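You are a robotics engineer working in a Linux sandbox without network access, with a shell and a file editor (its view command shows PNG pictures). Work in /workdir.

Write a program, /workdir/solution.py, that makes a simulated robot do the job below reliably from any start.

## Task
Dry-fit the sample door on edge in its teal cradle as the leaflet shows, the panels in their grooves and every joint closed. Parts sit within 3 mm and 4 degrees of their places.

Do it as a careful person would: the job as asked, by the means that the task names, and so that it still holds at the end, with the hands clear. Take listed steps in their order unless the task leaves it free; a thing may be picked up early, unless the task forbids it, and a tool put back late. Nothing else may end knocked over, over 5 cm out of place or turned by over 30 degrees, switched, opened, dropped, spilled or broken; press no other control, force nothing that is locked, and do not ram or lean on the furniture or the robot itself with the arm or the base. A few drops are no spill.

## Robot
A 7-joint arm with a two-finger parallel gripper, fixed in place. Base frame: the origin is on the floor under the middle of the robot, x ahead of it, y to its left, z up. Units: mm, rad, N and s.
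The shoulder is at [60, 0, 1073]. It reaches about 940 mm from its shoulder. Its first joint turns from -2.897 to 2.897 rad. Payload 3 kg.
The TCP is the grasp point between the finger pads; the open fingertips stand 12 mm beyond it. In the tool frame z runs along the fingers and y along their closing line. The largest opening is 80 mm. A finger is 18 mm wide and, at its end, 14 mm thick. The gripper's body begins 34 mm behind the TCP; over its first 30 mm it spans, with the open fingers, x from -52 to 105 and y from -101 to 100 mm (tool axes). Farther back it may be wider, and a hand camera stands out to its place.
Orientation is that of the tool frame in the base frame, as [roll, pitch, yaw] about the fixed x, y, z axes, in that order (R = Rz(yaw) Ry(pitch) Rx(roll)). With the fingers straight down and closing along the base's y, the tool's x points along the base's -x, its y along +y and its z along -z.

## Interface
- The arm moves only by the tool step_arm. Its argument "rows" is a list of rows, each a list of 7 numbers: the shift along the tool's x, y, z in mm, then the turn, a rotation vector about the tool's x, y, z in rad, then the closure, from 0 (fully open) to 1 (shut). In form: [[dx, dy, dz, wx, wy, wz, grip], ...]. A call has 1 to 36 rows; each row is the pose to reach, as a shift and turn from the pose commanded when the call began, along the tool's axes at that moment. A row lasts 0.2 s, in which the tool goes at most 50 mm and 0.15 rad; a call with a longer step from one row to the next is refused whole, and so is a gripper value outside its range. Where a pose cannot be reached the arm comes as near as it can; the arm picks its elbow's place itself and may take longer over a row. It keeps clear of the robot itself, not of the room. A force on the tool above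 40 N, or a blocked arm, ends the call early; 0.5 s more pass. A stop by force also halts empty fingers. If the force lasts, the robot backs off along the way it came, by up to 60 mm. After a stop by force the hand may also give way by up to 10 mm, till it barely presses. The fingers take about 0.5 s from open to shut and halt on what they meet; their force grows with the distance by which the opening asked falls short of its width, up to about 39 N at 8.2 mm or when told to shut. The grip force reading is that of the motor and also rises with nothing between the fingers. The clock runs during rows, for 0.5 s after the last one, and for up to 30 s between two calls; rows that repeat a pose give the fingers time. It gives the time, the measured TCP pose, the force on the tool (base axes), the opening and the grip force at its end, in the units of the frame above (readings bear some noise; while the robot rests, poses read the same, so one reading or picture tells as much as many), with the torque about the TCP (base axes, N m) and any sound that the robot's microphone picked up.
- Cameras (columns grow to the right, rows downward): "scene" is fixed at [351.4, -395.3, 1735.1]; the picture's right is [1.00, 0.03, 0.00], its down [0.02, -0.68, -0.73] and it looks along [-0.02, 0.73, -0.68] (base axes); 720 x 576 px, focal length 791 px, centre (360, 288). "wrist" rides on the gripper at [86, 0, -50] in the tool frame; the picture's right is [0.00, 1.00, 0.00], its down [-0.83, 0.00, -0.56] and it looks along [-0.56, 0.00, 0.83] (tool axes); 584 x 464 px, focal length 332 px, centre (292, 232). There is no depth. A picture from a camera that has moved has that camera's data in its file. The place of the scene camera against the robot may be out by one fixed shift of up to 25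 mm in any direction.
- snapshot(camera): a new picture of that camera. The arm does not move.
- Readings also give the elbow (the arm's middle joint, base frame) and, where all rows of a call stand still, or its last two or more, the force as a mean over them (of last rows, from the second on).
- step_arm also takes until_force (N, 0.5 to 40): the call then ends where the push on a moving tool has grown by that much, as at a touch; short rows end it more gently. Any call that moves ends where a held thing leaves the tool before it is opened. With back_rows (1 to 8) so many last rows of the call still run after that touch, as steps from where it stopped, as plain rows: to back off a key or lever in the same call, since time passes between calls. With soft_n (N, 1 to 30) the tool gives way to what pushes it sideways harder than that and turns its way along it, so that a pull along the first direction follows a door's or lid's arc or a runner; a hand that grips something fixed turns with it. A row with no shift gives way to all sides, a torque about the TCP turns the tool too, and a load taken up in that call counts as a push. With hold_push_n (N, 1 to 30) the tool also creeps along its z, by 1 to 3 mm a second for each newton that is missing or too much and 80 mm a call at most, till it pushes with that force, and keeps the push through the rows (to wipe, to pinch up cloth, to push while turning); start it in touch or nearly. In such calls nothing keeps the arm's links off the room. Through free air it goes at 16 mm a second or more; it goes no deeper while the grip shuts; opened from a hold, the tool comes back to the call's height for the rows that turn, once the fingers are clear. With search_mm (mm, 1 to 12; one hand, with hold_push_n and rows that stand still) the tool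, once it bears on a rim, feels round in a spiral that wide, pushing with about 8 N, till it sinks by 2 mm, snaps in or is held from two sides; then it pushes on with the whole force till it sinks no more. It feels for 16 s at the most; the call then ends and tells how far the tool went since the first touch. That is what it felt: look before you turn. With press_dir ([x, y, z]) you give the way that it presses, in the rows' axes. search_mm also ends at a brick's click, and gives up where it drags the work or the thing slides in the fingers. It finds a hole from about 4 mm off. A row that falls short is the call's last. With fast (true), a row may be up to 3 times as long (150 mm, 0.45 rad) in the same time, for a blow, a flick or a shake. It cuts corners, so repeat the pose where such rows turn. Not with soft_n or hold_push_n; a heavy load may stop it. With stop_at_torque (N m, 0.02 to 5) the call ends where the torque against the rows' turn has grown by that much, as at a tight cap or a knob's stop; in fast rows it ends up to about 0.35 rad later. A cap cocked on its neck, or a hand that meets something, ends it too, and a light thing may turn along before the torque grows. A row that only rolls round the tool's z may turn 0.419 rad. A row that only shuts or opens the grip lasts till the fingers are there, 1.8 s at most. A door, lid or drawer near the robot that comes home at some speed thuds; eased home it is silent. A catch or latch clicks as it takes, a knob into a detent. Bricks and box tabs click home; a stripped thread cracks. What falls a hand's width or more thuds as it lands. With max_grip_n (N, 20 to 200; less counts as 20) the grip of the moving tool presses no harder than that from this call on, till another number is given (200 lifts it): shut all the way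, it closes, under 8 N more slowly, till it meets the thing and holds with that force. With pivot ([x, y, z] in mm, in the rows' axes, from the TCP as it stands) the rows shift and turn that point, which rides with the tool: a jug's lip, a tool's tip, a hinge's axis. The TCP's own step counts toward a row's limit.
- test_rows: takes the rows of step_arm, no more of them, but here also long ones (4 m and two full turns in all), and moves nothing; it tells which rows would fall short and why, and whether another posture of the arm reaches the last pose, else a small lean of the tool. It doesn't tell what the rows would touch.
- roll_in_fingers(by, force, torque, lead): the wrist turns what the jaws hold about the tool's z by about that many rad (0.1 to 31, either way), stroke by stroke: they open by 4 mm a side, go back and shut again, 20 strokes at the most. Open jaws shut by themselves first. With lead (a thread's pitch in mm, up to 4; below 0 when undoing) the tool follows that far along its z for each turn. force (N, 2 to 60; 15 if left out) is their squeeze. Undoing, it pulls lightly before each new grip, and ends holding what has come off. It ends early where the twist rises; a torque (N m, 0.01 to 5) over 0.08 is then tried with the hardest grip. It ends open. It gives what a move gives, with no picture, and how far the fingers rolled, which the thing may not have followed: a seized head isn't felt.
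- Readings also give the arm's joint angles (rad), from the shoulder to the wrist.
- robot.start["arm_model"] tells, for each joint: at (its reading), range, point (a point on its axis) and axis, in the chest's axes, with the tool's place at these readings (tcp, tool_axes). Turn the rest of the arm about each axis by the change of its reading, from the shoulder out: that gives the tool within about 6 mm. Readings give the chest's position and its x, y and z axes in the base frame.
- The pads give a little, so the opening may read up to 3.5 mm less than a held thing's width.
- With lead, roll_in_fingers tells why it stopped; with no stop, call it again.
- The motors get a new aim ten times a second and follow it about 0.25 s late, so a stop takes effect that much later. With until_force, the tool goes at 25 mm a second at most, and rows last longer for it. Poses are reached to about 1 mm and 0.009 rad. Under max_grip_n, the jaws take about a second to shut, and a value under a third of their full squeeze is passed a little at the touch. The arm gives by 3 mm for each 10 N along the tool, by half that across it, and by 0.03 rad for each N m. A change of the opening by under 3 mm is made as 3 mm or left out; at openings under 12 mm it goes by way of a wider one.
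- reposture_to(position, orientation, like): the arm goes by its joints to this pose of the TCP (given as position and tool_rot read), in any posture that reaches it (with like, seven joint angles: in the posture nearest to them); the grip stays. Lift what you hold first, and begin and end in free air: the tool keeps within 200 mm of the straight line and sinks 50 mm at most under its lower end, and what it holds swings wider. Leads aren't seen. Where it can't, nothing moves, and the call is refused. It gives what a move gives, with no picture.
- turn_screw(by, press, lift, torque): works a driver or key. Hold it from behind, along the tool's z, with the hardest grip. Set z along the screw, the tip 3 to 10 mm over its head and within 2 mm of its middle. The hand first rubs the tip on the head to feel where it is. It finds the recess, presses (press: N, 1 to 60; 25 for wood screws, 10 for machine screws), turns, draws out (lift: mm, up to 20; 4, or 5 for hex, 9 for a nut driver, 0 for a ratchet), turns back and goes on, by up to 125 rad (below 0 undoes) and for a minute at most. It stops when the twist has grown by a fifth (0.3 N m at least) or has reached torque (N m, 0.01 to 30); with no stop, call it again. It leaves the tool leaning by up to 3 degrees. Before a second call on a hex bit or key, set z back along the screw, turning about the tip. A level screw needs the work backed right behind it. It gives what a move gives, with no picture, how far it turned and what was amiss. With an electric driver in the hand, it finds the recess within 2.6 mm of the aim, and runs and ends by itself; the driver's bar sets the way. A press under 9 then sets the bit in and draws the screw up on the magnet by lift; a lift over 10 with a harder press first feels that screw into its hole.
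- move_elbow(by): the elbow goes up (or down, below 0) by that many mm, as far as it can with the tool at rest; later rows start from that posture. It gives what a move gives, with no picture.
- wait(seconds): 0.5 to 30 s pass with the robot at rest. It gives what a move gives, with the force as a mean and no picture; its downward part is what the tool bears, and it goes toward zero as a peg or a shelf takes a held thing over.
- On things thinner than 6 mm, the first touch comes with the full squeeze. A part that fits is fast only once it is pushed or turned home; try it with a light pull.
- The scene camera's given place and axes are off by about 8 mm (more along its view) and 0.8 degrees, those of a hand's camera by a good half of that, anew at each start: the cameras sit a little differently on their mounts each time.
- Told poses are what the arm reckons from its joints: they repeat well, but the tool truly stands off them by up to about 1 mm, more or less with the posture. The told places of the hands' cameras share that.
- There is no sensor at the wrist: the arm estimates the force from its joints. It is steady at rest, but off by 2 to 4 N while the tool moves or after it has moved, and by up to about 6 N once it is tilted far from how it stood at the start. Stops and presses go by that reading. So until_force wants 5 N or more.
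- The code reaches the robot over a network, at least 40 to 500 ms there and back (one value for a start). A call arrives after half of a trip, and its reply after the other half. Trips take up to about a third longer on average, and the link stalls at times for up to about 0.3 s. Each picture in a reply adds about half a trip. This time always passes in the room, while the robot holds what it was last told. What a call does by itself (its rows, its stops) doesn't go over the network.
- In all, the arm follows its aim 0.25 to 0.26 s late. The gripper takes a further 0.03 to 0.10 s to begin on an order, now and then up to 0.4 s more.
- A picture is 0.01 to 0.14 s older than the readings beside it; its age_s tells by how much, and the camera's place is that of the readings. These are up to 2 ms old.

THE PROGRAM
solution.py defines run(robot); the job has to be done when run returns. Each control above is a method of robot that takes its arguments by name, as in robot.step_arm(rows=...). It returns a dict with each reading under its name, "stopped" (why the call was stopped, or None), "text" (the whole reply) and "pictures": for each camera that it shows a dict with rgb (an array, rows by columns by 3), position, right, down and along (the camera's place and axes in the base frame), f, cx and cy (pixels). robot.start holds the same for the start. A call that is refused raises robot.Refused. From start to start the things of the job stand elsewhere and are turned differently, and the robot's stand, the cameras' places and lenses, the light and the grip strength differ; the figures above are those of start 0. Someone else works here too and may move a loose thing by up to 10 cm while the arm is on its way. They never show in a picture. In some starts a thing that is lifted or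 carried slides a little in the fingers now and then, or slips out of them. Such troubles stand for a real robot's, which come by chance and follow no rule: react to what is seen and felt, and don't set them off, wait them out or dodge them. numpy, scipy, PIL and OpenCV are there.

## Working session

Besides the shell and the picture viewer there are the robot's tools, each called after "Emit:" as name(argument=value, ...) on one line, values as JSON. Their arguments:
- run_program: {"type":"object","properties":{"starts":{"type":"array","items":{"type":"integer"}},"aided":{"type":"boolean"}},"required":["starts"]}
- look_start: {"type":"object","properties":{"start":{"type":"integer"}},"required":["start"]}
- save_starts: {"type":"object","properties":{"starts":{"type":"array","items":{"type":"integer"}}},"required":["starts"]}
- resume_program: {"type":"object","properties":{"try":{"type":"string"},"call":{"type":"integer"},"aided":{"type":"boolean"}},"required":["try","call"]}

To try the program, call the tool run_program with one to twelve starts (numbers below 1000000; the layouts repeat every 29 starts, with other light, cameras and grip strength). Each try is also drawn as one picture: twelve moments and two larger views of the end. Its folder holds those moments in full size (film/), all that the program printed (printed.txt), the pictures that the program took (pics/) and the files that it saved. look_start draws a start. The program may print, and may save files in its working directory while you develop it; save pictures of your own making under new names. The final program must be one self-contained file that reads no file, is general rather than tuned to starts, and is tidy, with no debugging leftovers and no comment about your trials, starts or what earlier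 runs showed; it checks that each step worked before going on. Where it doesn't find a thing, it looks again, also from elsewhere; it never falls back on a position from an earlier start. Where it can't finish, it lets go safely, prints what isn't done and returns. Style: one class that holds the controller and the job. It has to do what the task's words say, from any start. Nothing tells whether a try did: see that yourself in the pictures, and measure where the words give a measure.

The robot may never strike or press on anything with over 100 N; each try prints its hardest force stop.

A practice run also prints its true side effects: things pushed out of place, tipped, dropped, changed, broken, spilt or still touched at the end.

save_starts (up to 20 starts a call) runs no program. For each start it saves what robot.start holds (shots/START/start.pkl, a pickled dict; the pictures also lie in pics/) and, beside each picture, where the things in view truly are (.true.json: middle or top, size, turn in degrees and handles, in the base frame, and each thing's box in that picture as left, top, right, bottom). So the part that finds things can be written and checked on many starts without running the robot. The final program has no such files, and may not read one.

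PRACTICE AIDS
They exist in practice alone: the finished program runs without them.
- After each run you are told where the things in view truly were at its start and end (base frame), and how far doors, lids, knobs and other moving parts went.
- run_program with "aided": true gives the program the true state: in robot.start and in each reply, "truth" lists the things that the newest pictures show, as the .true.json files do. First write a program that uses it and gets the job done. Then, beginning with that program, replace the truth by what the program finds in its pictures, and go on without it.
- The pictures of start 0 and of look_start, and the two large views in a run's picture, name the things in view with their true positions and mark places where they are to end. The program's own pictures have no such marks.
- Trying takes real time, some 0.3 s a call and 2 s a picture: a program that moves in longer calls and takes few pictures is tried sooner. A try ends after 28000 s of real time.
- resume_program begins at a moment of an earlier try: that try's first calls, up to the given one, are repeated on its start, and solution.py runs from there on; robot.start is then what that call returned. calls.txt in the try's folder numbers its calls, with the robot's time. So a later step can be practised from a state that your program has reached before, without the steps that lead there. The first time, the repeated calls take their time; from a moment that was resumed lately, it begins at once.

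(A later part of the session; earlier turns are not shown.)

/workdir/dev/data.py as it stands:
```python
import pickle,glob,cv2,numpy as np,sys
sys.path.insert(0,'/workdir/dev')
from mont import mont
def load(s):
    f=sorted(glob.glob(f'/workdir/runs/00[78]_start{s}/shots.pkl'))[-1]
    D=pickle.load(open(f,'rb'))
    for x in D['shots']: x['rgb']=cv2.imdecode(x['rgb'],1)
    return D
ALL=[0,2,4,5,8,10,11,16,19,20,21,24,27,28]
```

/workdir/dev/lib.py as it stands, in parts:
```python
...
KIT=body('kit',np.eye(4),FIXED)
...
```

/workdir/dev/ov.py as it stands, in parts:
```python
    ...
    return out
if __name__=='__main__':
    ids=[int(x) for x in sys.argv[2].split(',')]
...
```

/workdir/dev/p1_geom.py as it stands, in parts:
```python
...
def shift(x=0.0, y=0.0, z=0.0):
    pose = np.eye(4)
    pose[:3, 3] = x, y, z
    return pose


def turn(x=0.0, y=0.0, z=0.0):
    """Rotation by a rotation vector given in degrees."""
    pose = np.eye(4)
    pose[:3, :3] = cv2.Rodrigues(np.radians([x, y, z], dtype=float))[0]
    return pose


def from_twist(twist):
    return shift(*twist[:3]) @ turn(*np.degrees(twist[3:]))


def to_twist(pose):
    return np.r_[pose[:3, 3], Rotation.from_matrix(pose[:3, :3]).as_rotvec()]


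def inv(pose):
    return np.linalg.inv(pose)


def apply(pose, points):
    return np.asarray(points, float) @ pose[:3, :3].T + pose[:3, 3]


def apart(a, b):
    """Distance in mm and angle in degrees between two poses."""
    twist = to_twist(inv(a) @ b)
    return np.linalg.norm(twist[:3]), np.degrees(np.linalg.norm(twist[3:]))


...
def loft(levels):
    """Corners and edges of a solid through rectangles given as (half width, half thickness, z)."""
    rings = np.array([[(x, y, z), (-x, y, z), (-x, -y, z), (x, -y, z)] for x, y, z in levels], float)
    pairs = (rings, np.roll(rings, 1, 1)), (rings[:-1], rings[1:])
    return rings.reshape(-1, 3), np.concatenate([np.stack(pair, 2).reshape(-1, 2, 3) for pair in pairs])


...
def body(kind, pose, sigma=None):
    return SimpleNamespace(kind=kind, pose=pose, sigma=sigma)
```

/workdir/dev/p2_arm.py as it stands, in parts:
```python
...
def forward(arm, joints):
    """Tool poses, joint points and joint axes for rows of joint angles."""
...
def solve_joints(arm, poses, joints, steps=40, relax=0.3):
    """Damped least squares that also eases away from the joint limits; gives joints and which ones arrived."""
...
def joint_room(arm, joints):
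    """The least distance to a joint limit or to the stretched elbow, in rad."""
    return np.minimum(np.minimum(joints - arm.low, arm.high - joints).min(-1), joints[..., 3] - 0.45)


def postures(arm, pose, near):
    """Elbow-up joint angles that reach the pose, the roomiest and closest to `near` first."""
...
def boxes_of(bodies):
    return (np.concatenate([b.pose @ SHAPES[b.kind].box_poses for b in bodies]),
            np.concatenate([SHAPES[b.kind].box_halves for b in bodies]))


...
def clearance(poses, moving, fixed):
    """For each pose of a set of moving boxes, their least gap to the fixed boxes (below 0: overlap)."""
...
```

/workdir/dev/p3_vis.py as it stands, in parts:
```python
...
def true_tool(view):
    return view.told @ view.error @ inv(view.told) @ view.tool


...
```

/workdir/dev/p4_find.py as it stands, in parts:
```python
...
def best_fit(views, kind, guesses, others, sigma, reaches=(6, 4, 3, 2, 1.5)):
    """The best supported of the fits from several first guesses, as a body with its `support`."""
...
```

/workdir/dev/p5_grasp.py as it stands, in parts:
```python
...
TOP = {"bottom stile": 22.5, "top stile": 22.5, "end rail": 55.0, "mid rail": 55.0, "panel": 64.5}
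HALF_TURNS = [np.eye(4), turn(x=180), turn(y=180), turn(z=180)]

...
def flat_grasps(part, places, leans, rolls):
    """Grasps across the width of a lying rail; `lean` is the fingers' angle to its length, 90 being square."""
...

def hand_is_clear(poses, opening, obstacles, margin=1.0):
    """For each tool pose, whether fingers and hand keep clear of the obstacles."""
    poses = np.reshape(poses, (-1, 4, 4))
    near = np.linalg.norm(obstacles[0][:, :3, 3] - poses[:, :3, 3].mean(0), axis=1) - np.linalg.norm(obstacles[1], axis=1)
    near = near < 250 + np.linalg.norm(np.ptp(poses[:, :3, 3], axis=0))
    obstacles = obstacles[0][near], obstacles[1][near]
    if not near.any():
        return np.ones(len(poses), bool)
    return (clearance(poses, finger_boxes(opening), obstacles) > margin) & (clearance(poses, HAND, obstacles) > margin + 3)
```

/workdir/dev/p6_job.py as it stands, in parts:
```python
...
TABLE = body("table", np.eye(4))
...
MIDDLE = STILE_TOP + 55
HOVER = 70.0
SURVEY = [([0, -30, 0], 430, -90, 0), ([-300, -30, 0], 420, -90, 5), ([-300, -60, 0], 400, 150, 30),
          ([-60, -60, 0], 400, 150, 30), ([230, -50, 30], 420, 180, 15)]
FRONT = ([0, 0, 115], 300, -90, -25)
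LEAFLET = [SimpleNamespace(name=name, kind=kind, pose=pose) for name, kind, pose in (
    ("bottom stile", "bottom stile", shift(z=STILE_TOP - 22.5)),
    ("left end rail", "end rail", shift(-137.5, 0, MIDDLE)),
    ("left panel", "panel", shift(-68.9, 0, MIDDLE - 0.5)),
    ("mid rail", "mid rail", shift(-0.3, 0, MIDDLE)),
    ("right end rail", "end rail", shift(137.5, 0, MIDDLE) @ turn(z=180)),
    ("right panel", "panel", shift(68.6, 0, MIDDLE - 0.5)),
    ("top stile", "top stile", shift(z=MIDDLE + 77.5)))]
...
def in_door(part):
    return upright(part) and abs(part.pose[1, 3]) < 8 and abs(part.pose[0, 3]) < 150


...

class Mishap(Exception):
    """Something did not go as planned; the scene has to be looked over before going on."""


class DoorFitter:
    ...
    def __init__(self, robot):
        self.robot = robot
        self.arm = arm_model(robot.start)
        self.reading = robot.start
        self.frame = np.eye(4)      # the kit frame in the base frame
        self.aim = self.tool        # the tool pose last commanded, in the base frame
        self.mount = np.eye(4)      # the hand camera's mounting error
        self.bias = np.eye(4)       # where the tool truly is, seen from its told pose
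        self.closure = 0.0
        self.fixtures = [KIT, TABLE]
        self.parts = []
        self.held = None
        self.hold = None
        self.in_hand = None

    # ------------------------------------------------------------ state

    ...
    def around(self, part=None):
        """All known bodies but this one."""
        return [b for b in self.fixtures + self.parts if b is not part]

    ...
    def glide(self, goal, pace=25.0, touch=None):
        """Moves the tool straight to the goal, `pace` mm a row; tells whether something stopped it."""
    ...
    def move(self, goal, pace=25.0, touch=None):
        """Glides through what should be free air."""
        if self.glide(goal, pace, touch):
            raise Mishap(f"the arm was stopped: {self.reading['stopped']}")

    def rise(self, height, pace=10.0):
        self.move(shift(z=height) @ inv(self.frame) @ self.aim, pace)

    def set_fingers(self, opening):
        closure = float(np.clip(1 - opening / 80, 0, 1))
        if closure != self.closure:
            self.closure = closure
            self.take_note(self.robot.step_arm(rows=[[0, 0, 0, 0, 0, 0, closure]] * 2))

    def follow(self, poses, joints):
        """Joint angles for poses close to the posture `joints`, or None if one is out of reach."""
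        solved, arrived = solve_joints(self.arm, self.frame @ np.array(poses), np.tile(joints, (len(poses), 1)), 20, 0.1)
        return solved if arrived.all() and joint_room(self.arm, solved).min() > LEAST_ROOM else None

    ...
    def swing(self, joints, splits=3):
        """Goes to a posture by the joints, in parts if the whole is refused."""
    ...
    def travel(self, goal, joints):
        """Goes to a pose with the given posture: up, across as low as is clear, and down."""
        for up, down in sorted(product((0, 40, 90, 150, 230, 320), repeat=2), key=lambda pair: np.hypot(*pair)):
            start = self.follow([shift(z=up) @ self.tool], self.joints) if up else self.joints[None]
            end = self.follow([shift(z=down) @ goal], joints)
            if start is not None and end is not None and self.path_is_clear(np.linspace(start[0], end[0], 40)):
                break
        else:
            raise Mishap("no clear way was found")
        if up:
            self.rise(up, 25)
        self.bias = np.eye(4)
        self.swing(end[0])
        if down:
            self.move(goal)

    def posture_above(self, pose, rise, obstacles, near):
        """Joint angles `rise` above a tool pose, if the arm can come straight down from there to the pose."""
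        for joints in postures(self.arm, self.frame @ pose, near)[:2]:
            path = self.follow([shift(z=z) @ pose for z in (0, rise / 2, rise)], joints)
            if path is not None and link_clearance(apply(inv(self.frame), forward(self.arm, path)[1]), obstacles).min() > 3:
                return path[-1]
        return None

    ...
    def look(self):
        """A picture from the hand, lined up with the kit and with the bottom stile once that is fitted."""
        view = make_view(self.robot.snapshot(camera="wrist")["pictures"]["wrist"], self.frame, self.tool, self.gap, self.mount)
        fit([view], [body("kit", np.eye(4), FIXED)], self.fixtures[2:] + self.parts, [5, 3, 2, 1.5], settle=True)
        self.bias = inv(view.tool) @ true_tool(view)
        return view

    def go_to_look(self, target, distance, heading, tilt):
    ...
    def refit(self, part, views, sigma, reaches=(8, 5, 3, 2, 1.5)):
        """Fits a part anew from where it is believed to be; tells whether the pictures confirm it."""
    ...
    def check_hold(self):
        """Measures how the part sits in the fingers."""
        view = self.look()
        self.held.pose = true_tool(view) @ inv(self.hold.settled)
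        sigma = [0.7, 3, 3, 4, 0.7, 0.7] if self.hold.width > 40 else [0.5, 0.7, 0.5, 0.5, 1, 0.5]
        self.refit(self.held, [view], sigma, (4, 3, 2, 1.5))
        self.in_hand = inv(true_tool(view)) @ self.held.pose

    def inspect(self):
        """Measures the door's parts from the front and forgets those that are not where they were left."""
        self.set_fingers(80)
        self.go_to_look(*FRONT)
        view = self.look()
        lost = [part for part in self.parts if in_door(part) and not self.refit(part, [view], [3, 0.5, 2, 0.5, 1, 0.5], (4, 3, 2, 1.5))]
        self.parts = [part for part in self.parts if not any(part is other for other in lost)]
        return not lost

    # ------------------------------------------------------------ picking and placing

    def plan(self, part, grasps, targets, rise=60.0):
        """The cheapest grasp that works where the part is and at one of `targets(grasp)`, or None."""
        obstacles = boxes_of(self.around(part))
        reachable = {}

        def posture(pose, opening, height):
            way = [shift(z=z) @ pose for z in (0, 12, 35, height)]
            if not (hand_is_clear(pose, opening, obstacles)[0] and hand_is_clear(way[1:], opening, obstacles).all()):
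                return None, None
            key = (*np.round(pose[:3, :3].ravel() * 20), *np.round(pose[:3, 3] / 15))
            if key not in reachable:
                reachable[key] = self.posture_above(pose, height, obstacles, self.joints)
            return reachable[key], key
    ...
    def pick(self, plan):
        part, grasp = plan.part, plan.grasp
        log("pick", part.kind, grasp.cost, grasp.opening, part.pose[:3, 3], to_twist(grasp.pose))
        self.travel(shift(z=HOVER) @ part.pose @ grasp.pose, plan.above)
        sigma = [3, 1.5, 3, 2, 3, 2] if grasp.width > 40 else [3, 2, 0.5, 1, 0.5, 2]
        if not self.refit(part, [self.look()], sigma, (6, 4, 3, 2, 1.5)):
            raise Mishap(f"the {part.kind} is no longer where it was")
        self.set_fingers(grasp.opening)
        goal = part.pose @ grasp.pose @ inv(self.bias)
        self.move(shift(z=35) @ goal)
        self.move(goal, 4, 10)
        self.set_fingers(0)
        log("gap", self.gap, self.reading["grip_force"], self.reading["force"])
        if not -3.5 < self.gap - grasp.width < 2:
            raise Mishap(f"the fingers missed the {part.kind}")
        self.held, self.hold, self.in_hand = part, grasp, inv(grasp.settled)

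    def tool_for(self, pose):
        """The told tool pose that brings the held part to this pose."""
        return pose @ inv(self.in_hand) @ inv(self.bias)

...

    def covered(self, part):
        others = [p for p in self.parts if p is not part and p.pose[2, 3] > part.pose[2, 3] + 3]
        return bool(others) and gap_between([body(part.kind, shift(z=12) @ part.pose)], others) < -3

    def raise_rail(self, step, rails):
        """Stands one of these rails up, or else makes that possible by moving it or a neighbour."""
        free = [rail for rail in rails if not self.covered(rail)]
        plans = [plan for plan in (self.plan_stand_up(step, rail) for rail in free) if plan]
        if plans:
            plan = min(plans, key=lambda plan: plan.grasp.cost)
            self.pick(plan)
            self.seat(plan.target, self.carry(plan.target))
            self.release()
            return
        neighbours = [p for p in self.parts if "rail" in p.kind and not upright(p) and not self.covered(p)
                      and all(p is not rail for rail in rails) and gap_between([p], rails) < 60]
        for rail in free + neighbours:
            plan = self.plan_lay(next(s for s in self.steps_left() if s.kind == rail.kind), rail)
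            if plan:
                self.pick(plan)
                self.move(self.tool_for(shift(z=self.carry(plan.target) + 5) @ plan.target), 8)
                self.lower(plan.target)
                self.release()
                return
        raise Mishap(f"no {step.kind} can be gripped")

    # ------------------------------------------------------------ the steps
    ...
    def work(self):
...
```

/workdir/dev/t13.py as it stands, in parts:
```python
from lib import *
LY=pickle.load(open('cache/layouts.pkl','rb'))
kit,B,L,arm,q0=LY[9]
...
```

View /workdir/v/m.png

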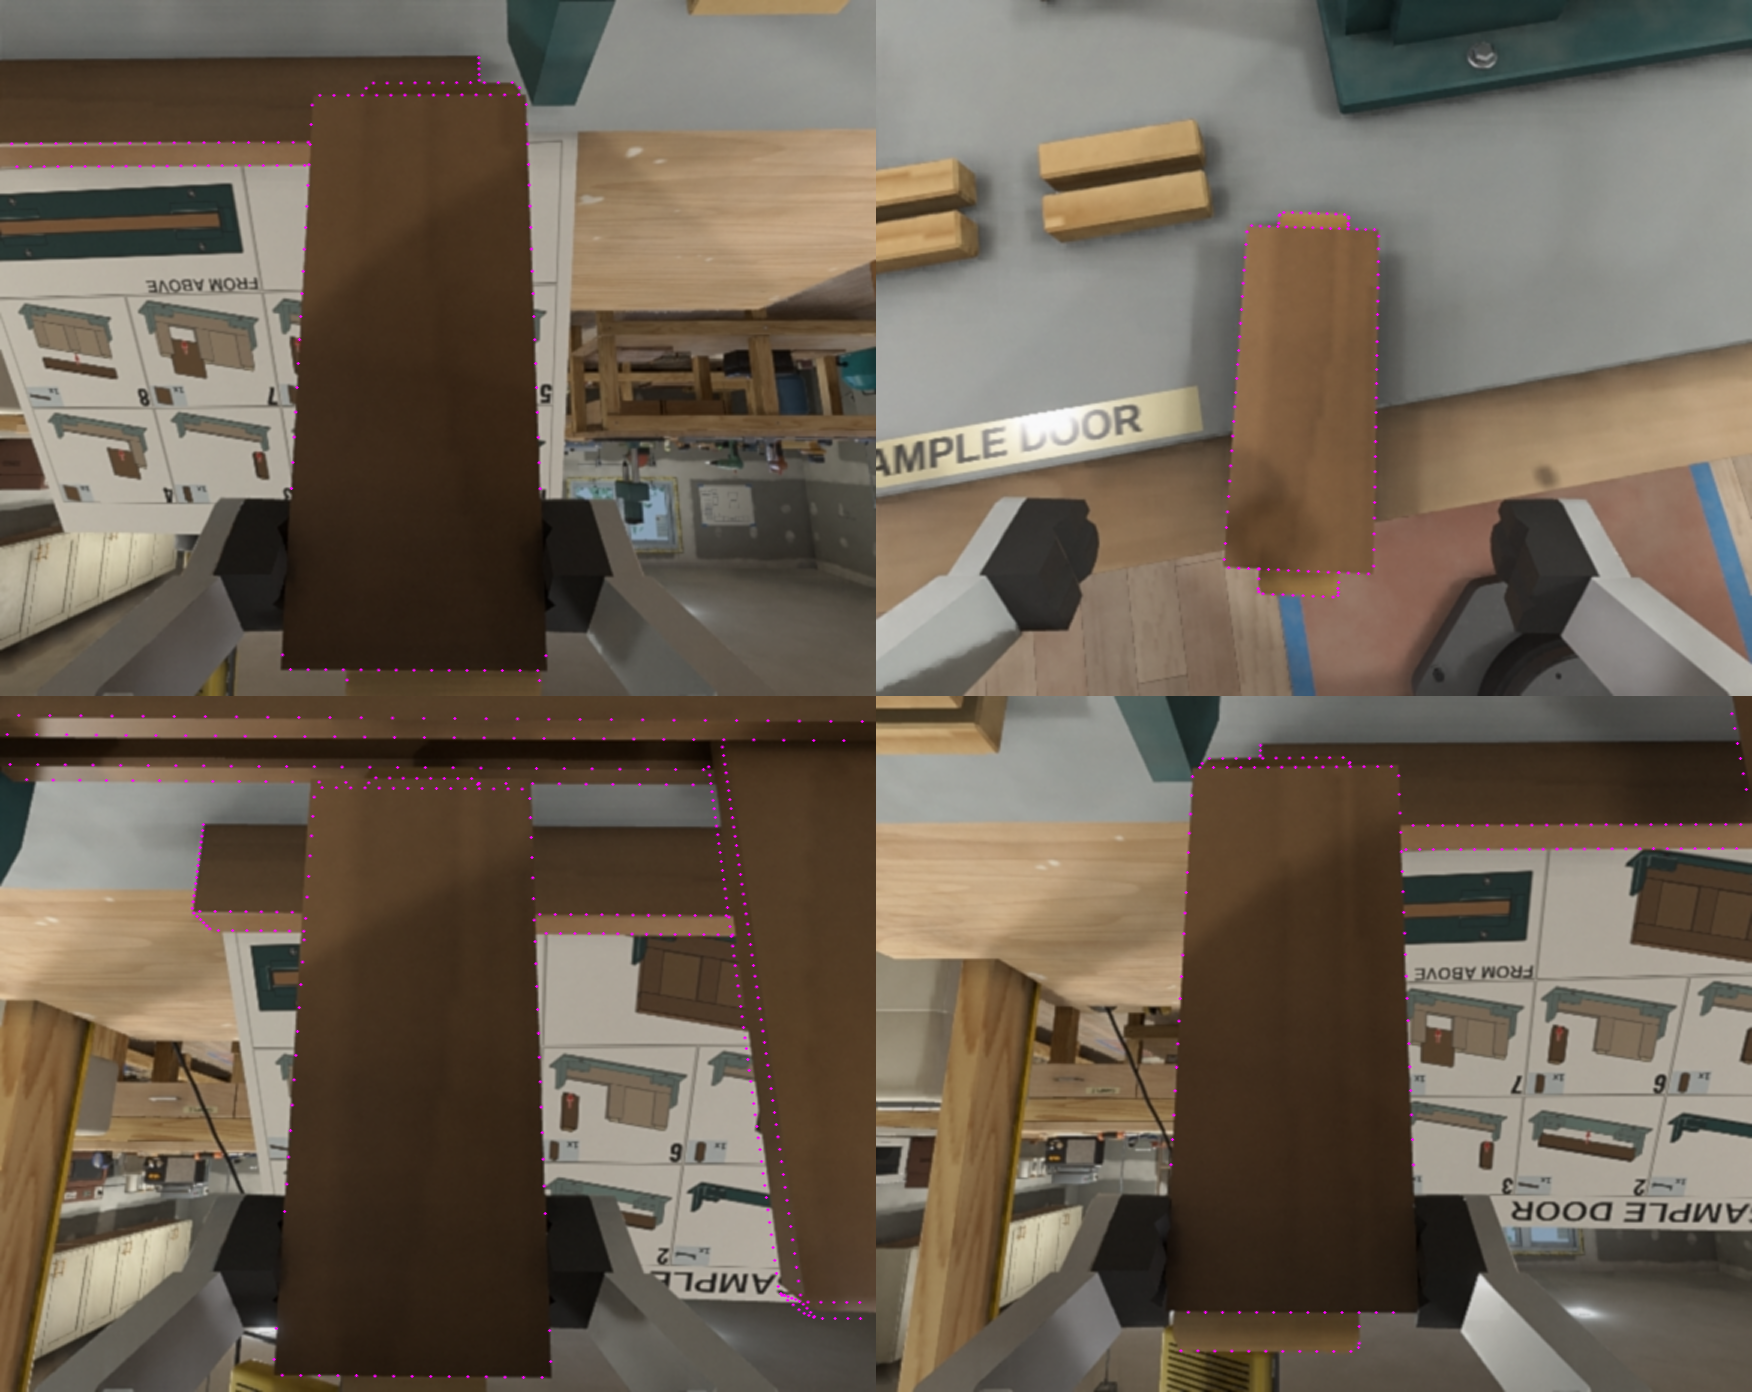

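```bash
cd /workdir/dev; python - <<'P'
s=open('p1_geom.py').read()
s=s.replace("pairs = (rings, np.roll(rings, 1, 1)), (rings[:-1], rings[1:])","pairs = (rings[[0, -1]], np.roll(rings[[0, -1]], 1, 1)), (rings[:-1], rings[1:])")
s=s.replace("Corners and edges of a solid through","Corners and sharp edges of a solid through")
open('p1_geom.py','w').write(s)

s=open('p6_job.py').read()
s=s.replace('shift(-68.9, 0, MIDDLE - 0.5)','shift(-68.75, 0, MIDDLE - 0.5)').replace('shift(-0.3, 0, MIDDLE)','shift(z=MIDDLE)').replace('shift(68.6, 0,','shift(68.75, 0,')
s=s.replace("""        self.hold = None
        self.in_hand = None
""","""        self.hold = None
        self.gripped = None         # the held part's pose in the tool frame when the fingers shut
        self.in_hand = None         # the same as last measured
""")
s=s.replace("""        self.held, self.hold, self.in_hand = part, grasp, inv(grasp.settled)
""","""        offset = to_twist(inv(self.tool @ self.bias) @ part.pose @ grasp.pose) * [1, 0, 1, 0, 1, 0]
        self.held, self.hold = part, grasp
        self.gripped = self.in_hand = from_twist(offset) @ inv(grasp.settled)
""")
s=s.replace("""        self.held.pose = true_tool(view) @ inv(self.hold.settled)
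        sigma = [0.7, 3, 3, 4, 0.7, 0.7] if self.hold.width > 40 else [0.5, 0.7, 0.5, 0.5, 1, 0.5]
        self.refit(self.held, [view], sigma, (4, 3, 2, 1.5))
""","""        self.held.pose = true_tool(view) @ self.gripped
        if self.hold.width > 40:
            self.refit(self.held, [view], [0.7, 3, 3, 4, 0.7, 0.7], (14, 10, 7, 5, 3, 2, 1.5))
        else:
            self.refit(self.held, [view], [0.4, 0.7, 0.4, 0.5, 1, 0.5], (6, 4, 3, 2, 1.5))
""")
a=s.index("    def inspect(self):"); b=s.index("    # ------------------------------------------------------------ picking")
s=s[:a]+'''    def inspect(self):
        """Measures the door's parts from the front and forgets those that are not where they were left."""
        self.set_fingers(80)
        self.go_to_look(*FRONT)
        view = self.look()
        fitted = [part for part in self.parts if in_door(part)]
        for part in fitted:
            height = next(step.pose[2, 3] for step in LEAFLET if step.kind == part.kind)
            part.pose = shift(part.pose[0, 3], 0, height) @ turn(z=180 * (part.pose[0, 0] < 0))
        for part in fitted:
            others = [b for b in self.around(part) if b is not TABLE]
            seated = best_fit([view], part.kind, [part.pose @ shift(x) for x in (0, -5, 5)], others,
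                              [2, 0.5, 0.2, 0.2, 0.1, 0.3], (4, 3, 2, 1.5))
            caught = best_fit([view], part.kind, [part.pose @ shift(z=z) @ turn(y=tilt) for z, tilt in CAUGHT], others,
                              [2, 0.5, 3, 1, 1.5, 0.5], (4, 3, 2, 1.5))
            found = caught if caught.support > seated.support + 0.15 else seated
            log("inspect", part.kind, seated.support, caught.support, seated.pose[:3, 3], caught.pose[2, 3])
            part.pose = found.pose
            if found.support < 0.35:
                self.parts = [other for other in self.parts if other is not part]
        return all(any(part is other for other in self.parts) for part in fitted)

'''+s[b:]
s=s.replace("FRONT = (","CAUGHT = [(9, 0), (4.5, 1.7), (4.5, -1.7), (9, 3.2), (9, -3.2)]\nFRONT = (")
# swing in bounded pieces
s=s.replace("""        self.swing(end[0])
""","""        for joints in np.linspace(self.joints, end[0], 2 + int(np.abs(end[0] - self.joints)[:6].max() / 1.7))[1:]:
            self.swing(joints)
""")
s=s.replace('''        raise Mishap(f"no {step.kind} can be gripped")
''','''        for rail in free + neighbours:
            plan = self.plan_drag(rail, lambda: self.plan(rail, easy_grasps(rail), lambda grasp: [rail.pose]))
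            if plan:
                self.drag(plan)
                return
        raise Mishap(f"no {step.kind} can be gripped")
''')
s=s.replace('''    def covered(self, part):''','''    def plan_drag(self, part, good):
        """Plans to drag a lying part under the fingertips to a place nearby where `good()` holds."""
        start, obstacles = part.pose, boxes_of(self.around(part))
        own = boxes_of([body(part.kind, np.eye(4))])
        least = min(clearance(shift(z=3) @ start, own, obstacles)[0], 2.5) - 0.5
        presses = [(press, self.posture_above(start @ press, HOVER, obstacles, self.joints)) for press in fingertip_presses(part)]
        moves = sorted(product((25, 50, 90), range(0, 360, 45), (0, 30, -30, 60, -60)), key=lambda m: m[0] + abs(m[2]))
        for distance, heading, yaw in moves:
            step = turn(z=heading)[:3, 0] * distance
            way = np.array([shift(*start[:3, 3] + share * step) @ turn(z=share * yaw) @ shift(*-start[:3, 3]) @ start
                            for share in np.linspace(0, 1, 8)])
            if not stays_up(start, way[-1]) or clearance(shift(z=3) @ way, own, obstacles).min() < least:
                continue
            usable = [(press, above) for press, above in presses if above is not None
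                      and hand_is_clear(way @ press, PRESS_OPENING, obstacles).all() and self.follow(way @ press, above) is not None]
            part.pose = way[-1]
            worthwhile = usable and good()
            part.pose = start
            if worthwhile:
                return SimpleNamespace(part=part, press=usable[0][0], above=usable[0][1], target=way[-1])
        return None

    def drag(self, plan):
        part = plan.part
        log("drag", part.kind, part.pose[:3, 3], plan.target[:3, 3], apart(part.pose, plan.target))
        self.travel(shift(z=HOVER) @ part.pose @ plan.press, plan.above)
        if not self.refit(part, [self.look()], [3, 1.5, 3, 2, 3, 2], (6, 4, 3, 2, 1.5)):
            raise Mishap(f"the {part.kind} is no longer where it was")
        self.set_fingers(PRESS_OPENING)
        self.move(shift(z=12) @ part.pose @ plan.press)
        if not self.glide(shift(z=-8) @ part.pose @ plan.press, 2, 7):
            raise Mishap(f"the fingers missed the {part.kind}")
        depth = (self.tool - part.pose @ plan.press)[2, 3] - 4.5
        self.move(shift(z=depth) @ part.pose @ plan.press, 2)
        self.glide(shift(z=depth) @ plan.target @ plan.press, 4)
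        log("dragged", depth, self.reading["force"], self.reading["stopped"])
        part.pose = plan.target
        self.rise(45)

    def covered(self, part):''')
s=s.replace('''class Mishap(''','''def stays_up(start, end):
    """Whether a part that is dragged like this stays on the board, or on the table if it lies there."""
    on_board = [(np.abs(pose[:2, 3]) < limit).all() for pose, limit in ((start, [440, 160]), (end, [425, 145]))]
    return on_board[1] or not on_board[0] and end[1, 3] > -180


class Mishap(''')
open('p6_job.py','w').write(s)

s=open('p5_grasp.py').read()
s=s.replace('''def hand_is_clear(''','''def easy_grasps(rail):
    """A few grasps of a lying rail that leave the fingers plenty of room."""
    return [grasp for grasp in flat_grasps(rail, (0, 35, -35), (90, 60, 120), (0,)) if grasp.opening > 70]


def fingertip_presses(part):
    """Tool poses in a lying part's frame that put both fingertips on its upper face, the steepest first."""
    half = 3.0 if part.kind == "panel" else 9.5
    return [flip @ shift(y=-half) @ turn(z=lean) @ turn(x=90) @ turn(x=180) @ shift(9 * np.sign(lean), 0, -11.5)
            for lean in (0, 20, -20, 35, -35, 48, -48) for flip in HALF_TURNS if (part.pose @ flip)[2, 1] < 0]


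def hand_is_clear(''')
s=s.replace("HALF_TURNS = [","PRESS_OPENING = 56.0\nHALF_TURNS = [")
open('p5_grasp.py','w').write(s)
P
cat > t15.py <<'P'
from lib import *
def log(*a): pass
r=body('end rail',shift(z=9.5)@turn(x=90))
for p in fingertip_presses(r):
    T=r.pose@p
    c=np.array([[x,y,11.5] for x in(-9,9) for y in(-35,35)])
    print(T[:3,2].round(2),T[:3,1].round(2),apply(T,c).round(1).tolist())
P
python t15.py
```

```text
[ 0. -0. -1.] [ 0. -1.  0.] [[-9.0, 35.0, 19.0], [-9.0, -35.0, 19.0], [9.0, 35.0, 19.0], [9.0, -35.0, 19.0]]
[-0.  0. -1.] [0. 1. 0.] [[9.0, -35.0, 19.0], [9.0, 35.0, 19.0], [-9.0, -35.0, 19.0], [-9.0, 35.0, 19.0]]
[-0.34 -0.   -0.94] [ 0. -1.  0.] [[-0.0, 35.0, 19.0], [0.0, -35.0, 19.0], [16.9, 35.0, 12.8], [16.9, -35.0, 12.8]]
[ 0.34  0.   -0.94] [-0.  1.  0.] [[0.0, -35.0, 19.0], [0.0, 35.0, 19.0], [-16.9, -35.0, 12.8], [-16.9, 35.0, 12.8]]
[ 0.34 -0.   -0.94] [-0. -1.  0.] [[-16.9, 35.0, 12.8], [-16.9, -35.0, 12.8], [0.0, 35.0, 19.0], [-0.0, -35.0, 19.0]]
[-0.34  0.   -0.94] [0. 1. 0.] [[16.9, -35.0, 12.8], [16.9, 35.0, 12.8], [0.0, -35.0, 19.0], [0.0, 35.0, 19.0]]
[-0.57 -0.   -0.82] [ 0. -1.  0.] [[-0.0, 35.0, 19.0], [0.0, -35.0, 19.0], [14.7, 35.0, 8.7], [14.7, -35.0, 8.7]]
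[ 0.57  0.   -0.82] [-0.  1.  0.] [[0.0, -35.0, 19.0], [-0.0, 35.0, 19.0], [-14.7, -35.0, 8.7], [-14.7, 35.0, 8.7]]
[ 0.57 -0.   -0.82] [-0. -1.  0.] [[-14.7, 35.0, 8.7], [-14.7, -35.0, 8.7], [0.0, 35.0, 19.0], [-0.0, -35.0, 19.0]]
[-0.57  0.   -0.82] [0. 1. 0.] [[14.7, -35.0, 8.7], [14.7, 35.0, 8.7], [-0.0, -35.0, 19.0], [0.0, 35.0, 19.0]]
[-0.74 -0.   -0.67] [ 0. -1.  0.] [[-0.0, 35.0, 19.0], [0.0, -35.0, 19.0], [12.0, 35.0, 5.6], [12.0, -35.0, 5.6]]
[ 0.74  0.   -0.67] [-0.  1.  0.] [[0.0, -35.0, 19.0], [-0.0, 35.0, 19.0], [-12.0, -35.0, 5.6], [-12.0, 35.0, 5.6]]
[ 0.74 -0.   -0.67] [-0. -1.  0.] [[-12.0, 35.0, 5.6], [-12.0, -35.0, 5.6], [0.0, 35.0, 19.0], [-0.0, -35.0, 19.0]]
[-0.74  0.   -0.67] [0. 1. 0.] [[12.0, -35.0, 5.6], [12.0, 35.0, 5.6], [-0.0, -35.0, 19.0], [0.0, 35.0, 19.0]]
```

```bash
cd /workdir/dev; sed -i 's/shift(9 \* np.sign(lean), 0, -11.5)/shift(-9 * np.sign(lean), 0, -11.5)/' p5_grasp.py
cat > kinsim.py <<'P'
from lib import *
import copy
LY=pickle.load(open('cache/layouts.pkl','rb'))
OUT=[]
def log(*a):
    if a[0] in('pick','drag','MISHAP'): OUT.append(f"{a[0]}:{a[1] if a[0]=='MISHAP' else a[1][:3]}"+(f'{a[2]:.1f}' if a[0]=='pick' else f'{(a[3]-a[2]).round()}{a[4][1]:.0f}' if a[0]=='drag' else ''))
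    if a[0]=='END': OUT.append(str(a[1]))
class Sim(DoorFitter):
    def __init__(s,lay):
        kit,B,L,arm,q0=copy.deepcopy(LY[lay])
        s.arm=arm; s.frame=kit; s.q=q0; s.T=forward(arm,q0[None])[0][0]; s.aim=s.T; s.bias=np.eye(4); s.closure=0; s.g=80
        s.fixtures=[KIT,TABLE,L]; s.parts=B; s.held=None; s.reading={'stopped':None,'grip_force':0,'force':0}; s.minroom=9
    tool=property(lambda s:inv(s.frame)@s.T); joints=property(lambda s:s.q); gap=property(lambda s:s.g)
    def find_kit(s): s.go_to_look(*SURVEY[-1])
    def survey(s): pass
    def look(s): return None
    def refit(s,*a,**k): return True
    def check_hold(s): pass
    def inspect(s): s.g=80; s.go_to_look(*FRONT); return True
    def note(s):
        s.aim=s.T
        if s.held: s.held.pose=s.tool@s.in_hand
    def glide(s,goal,pace=25,touch=None):
        q=s.q[None]
        T0=s.T; tw=to_twist(inv(T0)@s.frame@goal)
        for k in (.25,.5,.75,1):
            q,ok=solve_joints(s.arm,T0@from_twist(tw*k),q,20,.1)
        if not ok[0]: OUT.append('SHORT')
        s.q=q[0]; s.T=s.frame@goal; s.note(); return touch==7
    def swing(s,j,splits=0): s.q=j; s.T=forward(s.arm,j[None])[0][0]; s.note()
    def set_fingers(s,o): s.g=o if o else s.w
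    def pick(s,plan): s.w=plan.grasp.width; super().pick(plan)
    def lower(s,pose): s.glide(s.tool_for(pose)); return 0
if __name__=='__main__':
  for lay in map(int,sys.argv[1:]) if len(sys.argv)>1 else range(29):
    OUT.clear(); t=time.time(); f=Sim(lay)
    try: f.work()
    except Mishap as m: OUT.append('FAIL')
    print(lay,round(time.time()-t),' '.join(OUT).replace('pick:',''),flush=True)
P
(timeout 560 python kinsim.py $(seq 0 2 28) > k1.txt 2>&1 &  timeout 560 python kinsim.py $(seq 1 2 27) > k2.txt 2>&1; wait); sort -n k1.txt k2.txt
```

```text
         ~~~~~~^^
         ~~~~~~^^
    ^^^
    ^^^
    log("STEP", step.name)
    log("STEP", step.name)
    try: f.work()
    try: f.work()
  File "/workdir/dev/kinsim.py", line 37, in <module>
  File "/workdir/dev/kinsim.py", line 37, in <module>
  File "/workdir/dev/p6_job.py", line 534, in work
  File "/workdir/dev/p6_job.py", line 534, in work
NameError: name 'log' is not defined
NameError: name 'log' is not defined
Traceback (most recent call last):
Traceback (most recent call last):
```

```bash
cd /workdir/dev; sed -i 's/^class Sim(DoorFitter):/import lib; lib.log=log\nclass Sim(DoorFitter):/' kinsim.py
(timeout 560 python kinsim.py $(seq 0 2 28) > k1.txt 2>&1 &  timeout 560 python kinsim.py $(seq 1 2 27) > k2.txt 2>&1; wait); sort -n k1.txt k2.txt
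```

```text
0 4 bot0.0 end0.8 pan0.0 mid0.0 mid0.0 end2.7 pan0.0 top2.0 []
1 8 bot0.0 end2.8 pan0.0 mid0.8 mid0.0 end2.3 end0.8 pan0.0 MISHAP:the top stile can't be gripped MISHAP:the top stile can't be gripped MISHAP:the top stile can't be gripped FAIL
2 6 bot0.0 end0.5 pan0.0 mid2.3 mid0.8 mid0.0 end1.8 pan0.0 top2.0 []
3 7 bot0.0 end3.8 end0.0 pan0.0 mid1.8 mid0.0 end1.5 end0.8 pan0.0 top2.0 []
4 2 bot0.0 end0.8 pan0.0 mid0.0 MISHAP:no clear way was found FAIL
5 8 bot0.0 end1.8 pan0.0 mid3.3 mid1.3 mid0.0 end2.3 end0.8 pan0.0 top2.0 []
6 20 bot0.0 end4.0 end0.0 pan0.0 mid0.8 mid0.0 MISHAP:no end rail can be gripped MISHAP:no end rail can be gripped MISHAP:no end rail can be gripped FAIL
7 21 bot0.0 end0.8 pan0.0 mid2.8 SHORT SHORT SHORT SHORT SHORT mid0.0 MISHAP:no end rail can be gripped MISHAP:no end rail can be gripped MISHAP:no end rail can be gripped FAIL
8 9 bot0.0 end0.5 end0.8 pan0.0 mid0.8 mid0.0 end1.5 end1.8 pan0.0 MISHAP:the top stile can't be gripped MISHAP:the top stile can't be gripped MISHAP:the top stile can't be gripped FAIL
9 15 bot0.0 end0.8 pan0.0 mid0.0 mid0.0 MISHAP:no end rail can be gripped MISHAP:no end rail can be gripped MISHAP:no end rail can be gripped FAIL
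10 6 bot0.0 end3.5 end0.0 pan0.0 mid1.5 mid0.8 mid0.0 end4.7 pan0.0 top2.0 []
11 3 bot0.0 end0.8 pan0.0 mid1.3 MISHAP:no clear way was found FAIL
12 6 bot0.0 end3.0 end0.0 pan0.0 mid1.5 mid0.8 mid0.0 end3.2 pan0.0 top2.0 []
13 7 bot0.0 end0.8 pan0.0 mid3.8 mid0.0 end3.7 end0.8 pan0.0 top2.0 []
14 5 bot0.0 end0.8 pan0.0 mid0.8 mid0.0 end4.8 end0.0 pan0.0 top3.0 []
15 15 bot0.0 end2.7 pan0.0 MISHAP:no mid rail can be gripped MISHAP:no mid rail can be gripped MISHAP:no mid rail can be gripped FAIL
16 5 bot0.0 end2.3 pan0.0 mid3.2 mid0.8 mid0.0 end2.3 MISHAP:the place is out of reach FAIL
17 8 bot0.0 end3.0 end0.0 pan0.0 mid0.0 mid0.0 end7.7 end0.0 pan0.0 MISHAP:the top stile can't be gripped MISHAP:the top stile can't be gripped MISHAP:the top stile can't be gripped FAIL
18 7 bot0.0 end0.8 pan0.0 mid1.3 mid0.0 end2.3 end0.8 pan0.0 top2.0 []
19 9 bot0.0 end0.0 pan0.0 mid0.8 mid0.0 end5.3 end0.8 pan0.0 top3.0 []
20 12 bot3.5 end3.8 pan0.0 end9.3 mid0.8 mid0.0 end0.8 pan0.0 MISHAP:the top stile can't be gripped MISHAP:the top stile can't be gripped MISHAP:the top stile can't be gripped FAIL
21 4 bot0.0 end2.8 pan0.0 mid0.8 mid0.0 end0.8 pan0.0 top2.0 []
22 5 bot0.0 end2.3 pan0.0 mid0.8 mid0.0 end0.8 pan0.0 top2.0 []
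23 5 bot0.0 end3.8 pan0.0 mid1.0 mid0.0 end0.8 pan0.0 top2.0 []
24 18 bot0.0 end1.8 end0.8 pan0.0 mid2.0 mid0.0 end4.3 end0.8 pan0.0 MISHAP:the top stile can't be gripped MISHAP:the top stile can't be gripped MISHAP:the top stile can't be gripped FAIL
25 7 bot0.0 end5.3 end0.0 pan0.0 mid0.8 SHORT SHORT SHORT SHORT SHORT mid0.0 end2.5 end0.8 pan0.0 top2.0 []
26 21 bot0.0 end5.3 end0.0 pan0.0 mid0.0 mid0.0 MISHAP:no end rail can be gripped MISHAP:no end rail can be gripped MISHAP:no end rail can be gripped FAIL
27 7 bot0.0 end2.0 pan0.0 mid0.8 SHORT SHORT SHORT SHORT SHORT mid0.0 end3.2 end0.8 pan0.0 MISHAP:the top stile can't be gripped MISHAP:the top stile can't be gripped MISHAP:the top stile can't be gripped FAIL
28 6 bot0.0 end0.5 pan0.0 mid0.8 SHORT SHORT SHORT SHORT SHORT mid0.0 end0.5 end0.8 pan0.0 MISHAP:the top stile can't be gripped MISHAP:the top stile can't be gripped MISHAP:the top stile can't be gripped FAIL
```

```bash
cd /workdir/dev; cat > t16.py <<'P'
from kinsim import *
# room of best postures at stand-up poses
for lay in (4,11,7,25,16,1):
    f=Sim(lay); r=body('mid rail',shift(z=9.5)@turn(x=90))
    for lean in (38,45,60):
      g=flat_grasps(r,(40,),(lean,),(0,))[0]
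      o=''
      for x in (-137,55,137):
        for yaw in (0,180):
            T=shift(x,0,110)@turn(z=yaw)@inv(g.flip)@g.pose
            if T[1,2]>0: break
        reach=(f.frame@T)[:3,3]-f.arm.points[0]; h=np.arctan2(reach[1],reach[0])
        seeds=np.array([[h-.8*s,.5,s,1.8,q5,q6,roll] for s in(-1.4,-.7,0,.7,1.4) for q5,q6 in((0,.5),(2.2,.3),(-2.2,.3),(1.2,.3),(-1.2,.3)) for roll in(-2.6,-.8,1)])
        q,ok=solve_joints(f.arm,f.frame@T,seeds,60); room=joint_room(f.arm,q)*ok
        H=forward(f.arm,q)[1][:,:,2]; room*=H[:,3]>(H[:,1]+H[:,5])/2+20
        P=postures(f.arm,f.frame@T,f.q)
        o+=f' | {room.max():.2f} {q[room.argmax()].round(1)} was {max([joint_room(f.arm,p) for p in P]+[0]):.2f}'
      print(lay,lean,o)
P
python t16.py
```

```text
4 38  | 0.73 [ 2.   0.7 -0.6  1.9 -0.5  0.2  1.3] was 0.71 | 0.45 [ 2.   0.6 -0.6  2.1  1.6 -0.1 -0.9] was 0.36 | 0.62 [ 2.   0.6 -0.8  2.1  2.1  0.  -1.4] was 0.59
4 45  | 0.61 [ 2.2  0.8 -0.9  2.  -0.5  0.   1.4] was 0.59 | 0.59 [ 2.3  0.8 -0.9  2.   2.2  0.  -1.3] was 0.21 | 0.50 [ 2.3  0.8 -1.1  2.2  2.4  0.2 -1.5] was 0.46
4 60  | 0.36 [ 2.5  1.2 -1.   2.   0.5 -0.2  0.9] was 0.36 | 0.36 [ 1.8  0.5 -0.6  2.2 -2.5  0.4 -3.3] was 0.24 | 0.18 [ 1.2  0.3 -0.2  2.3 -2.7  0.5 -3.3] was 0.16
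11 38  | 0.47 [ 1.6  0.6 -0.8  2.3  1.5 -0.1 -0.5] was 0.41 | 0.60 [ 1.6  0.7 -1.2  2.4  2.2  0.3 -1.5] was 0.51 | 0.55 [ 1.4  0.6 -1.2  2.5  2.2  0.4 -1.7] was 0.41
11 45  | 0.64 [ 1.8  0.9 -1.   2.2  2.1  0.1 -0.9] was 0.43 | 0.47 [-1.4 -1.1  1.8  2.5  2.4  0.5 -1.3] was 0.37 | 0.45 [ 1.5 -1.1 -1.8  2.6 -2.4  0.7  1.5] was 0.29
11 60  | 0.43 [ 1.6  0.5 -1.   2.3 -2.3  0.4 -3.2] was 0.40 | 0.06 [ 1.7 -1.2 -1.8  2.7 -2.8  1.   1.8] was 0.00 | 0.00 [ 2.3 -0.7 -2.2  2.8  0.2 -0.6 -0.6] was 0.00
7 38  | 0.67 [ 1.6  0.9 -0.9  2.1  0.8  0.1  0.3] was 0.62 | 0.64 [ 1.4  0.7 -0.9  2.2  2.   0.1 -1.1] was 0.28 | 0.75 [ 1.4  0.7 -1.   2.3  2.1  0.2 -1.4] was 0.63
7 45  | 0.56 [ 1.6  0.9 -0.9  2.1  1.  -0.   0.2] was 0.50 | 0.60 [ 1.6  0.9 -1.1  2.2  2.3  0.2 -1.2] was 0.54 | 0.49 [ 1.6  0.9 -1.2  2.3  2.4  0.4 -1.5] was 0.42
7 60  | 0.48 [ 1.7  1.1 -1.2  1.8 -2.  -0.1 -3.2] was 0.31 | 0.30 [ 0.7  0.3 -0.4  2.3 -2.6  0.5 -3.4] was 0.19 | 0.11 [-1.3  1.2  1.3  2.5 -2.8  1.   1.8] was 0.00
25 38  | 0.58 [ 2.   0.6 -0.8  2.1  2.   0.  -1.3] was 0.55 | 0.74 [ 1.7  0.5 -0.9  2.3  2.1  0.3 -1.8] was 0.62 | 0.79 [ 1.5  0.5 -0.8  2.2  2.   0.3 -1.8] was 0.72
25 45  | 0.53 [ 2.3  0.8 -1.   2.1  2.3  0.2 -1.4] was 0.50 | 0.52 [-0.6  1.   1.2  2.3 -2.3  0.6  1.5] was 0.51 | 0.56 [ 1.6  0.5 -0.9  2.3  2.3  0.4 -2.1] was 0.46
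25 60  | 0.24 [ 1.4  0.3 -0.3  2.3 -2.6  0.5 -3.4] was 0.19 | 0.05 [-0.8  1.3  1.3  2.4 -2.8  0.7  1.6] was 0.00 | 0.16 [ 1.6  0.5 -1.   2.4  2.7  0.7 -2.4] was 0.11
16 38  | 0.49 [ 2.1  0.7 -0.7  2.2  1.1 -0.1 -0.3] was 0.48 | 0.72 [ 2.   0.6 -0.9  2.2  2.1  0.1 -1.6] was 0.62 | 0.73 [ 1.8  0.5 -0.9  2.2  2.1  0.2 -1.7] was 0.60
16 45  | 0.54 [ 2.3  0.9 -0.9  2.   2.  -0.  -1.1] was 0.28 | 0.45 [ 2.2  0.8 -1.1  2.2  2.4  0.3 -1.7] was 0.39 | 0.52 [-0.6  1.   1.3  2.3 -2.3  0.6  1.6] was 0.48
16 60  | 0.37 [ 2.   0.6 -0.8  2.1 -2.4  0.3 -3.3] was 0.29 | 0.10 [-0.5  1.2  1.3  2.4 -2.8  0.9  1.8] was 0.00 | 0.06 [-0.7  1.3  1.3  2.4 -2.8  0.8  1.6] was 0.00
1 38  | 0.67 [ 1.4  0.6 -0.3  1.9 -1.   0.1  1.4] was 0.66 | 0.64 [ 1.6  0.7 -0.5  1.9  1.7  0.1 -1.2] was 0.53 | 0.73 [ 1.4  0.6 -0.6  1.9  1.8  0.2 -1.4] was 0.60
1 45  | 0.48 [ 1.9  0.9 -0.6  1.8  1.2 -0.1 -0.4] was 0.46 | 0.67 [ 1.7  0.8 -0.8  1.9  2.2  0.2 -1.6] was 0.60 | 0.66 [ 1.6  0.7 -0.7  1.9  2.2  0.2 -1.8] was 0.58
1 60  | 0.40 [ 2.2  1.3 -1.1  1.7  2.4  0.1 -1.1] was 0.41 | 0.18 [-0.3  1.2  1.2  2.1 -2.7  0.8  1.8] was 0.18 | 0.15 [-0.5  1.2  1.2  2.1 -2.7  0.7  1.6] was 0.15
```

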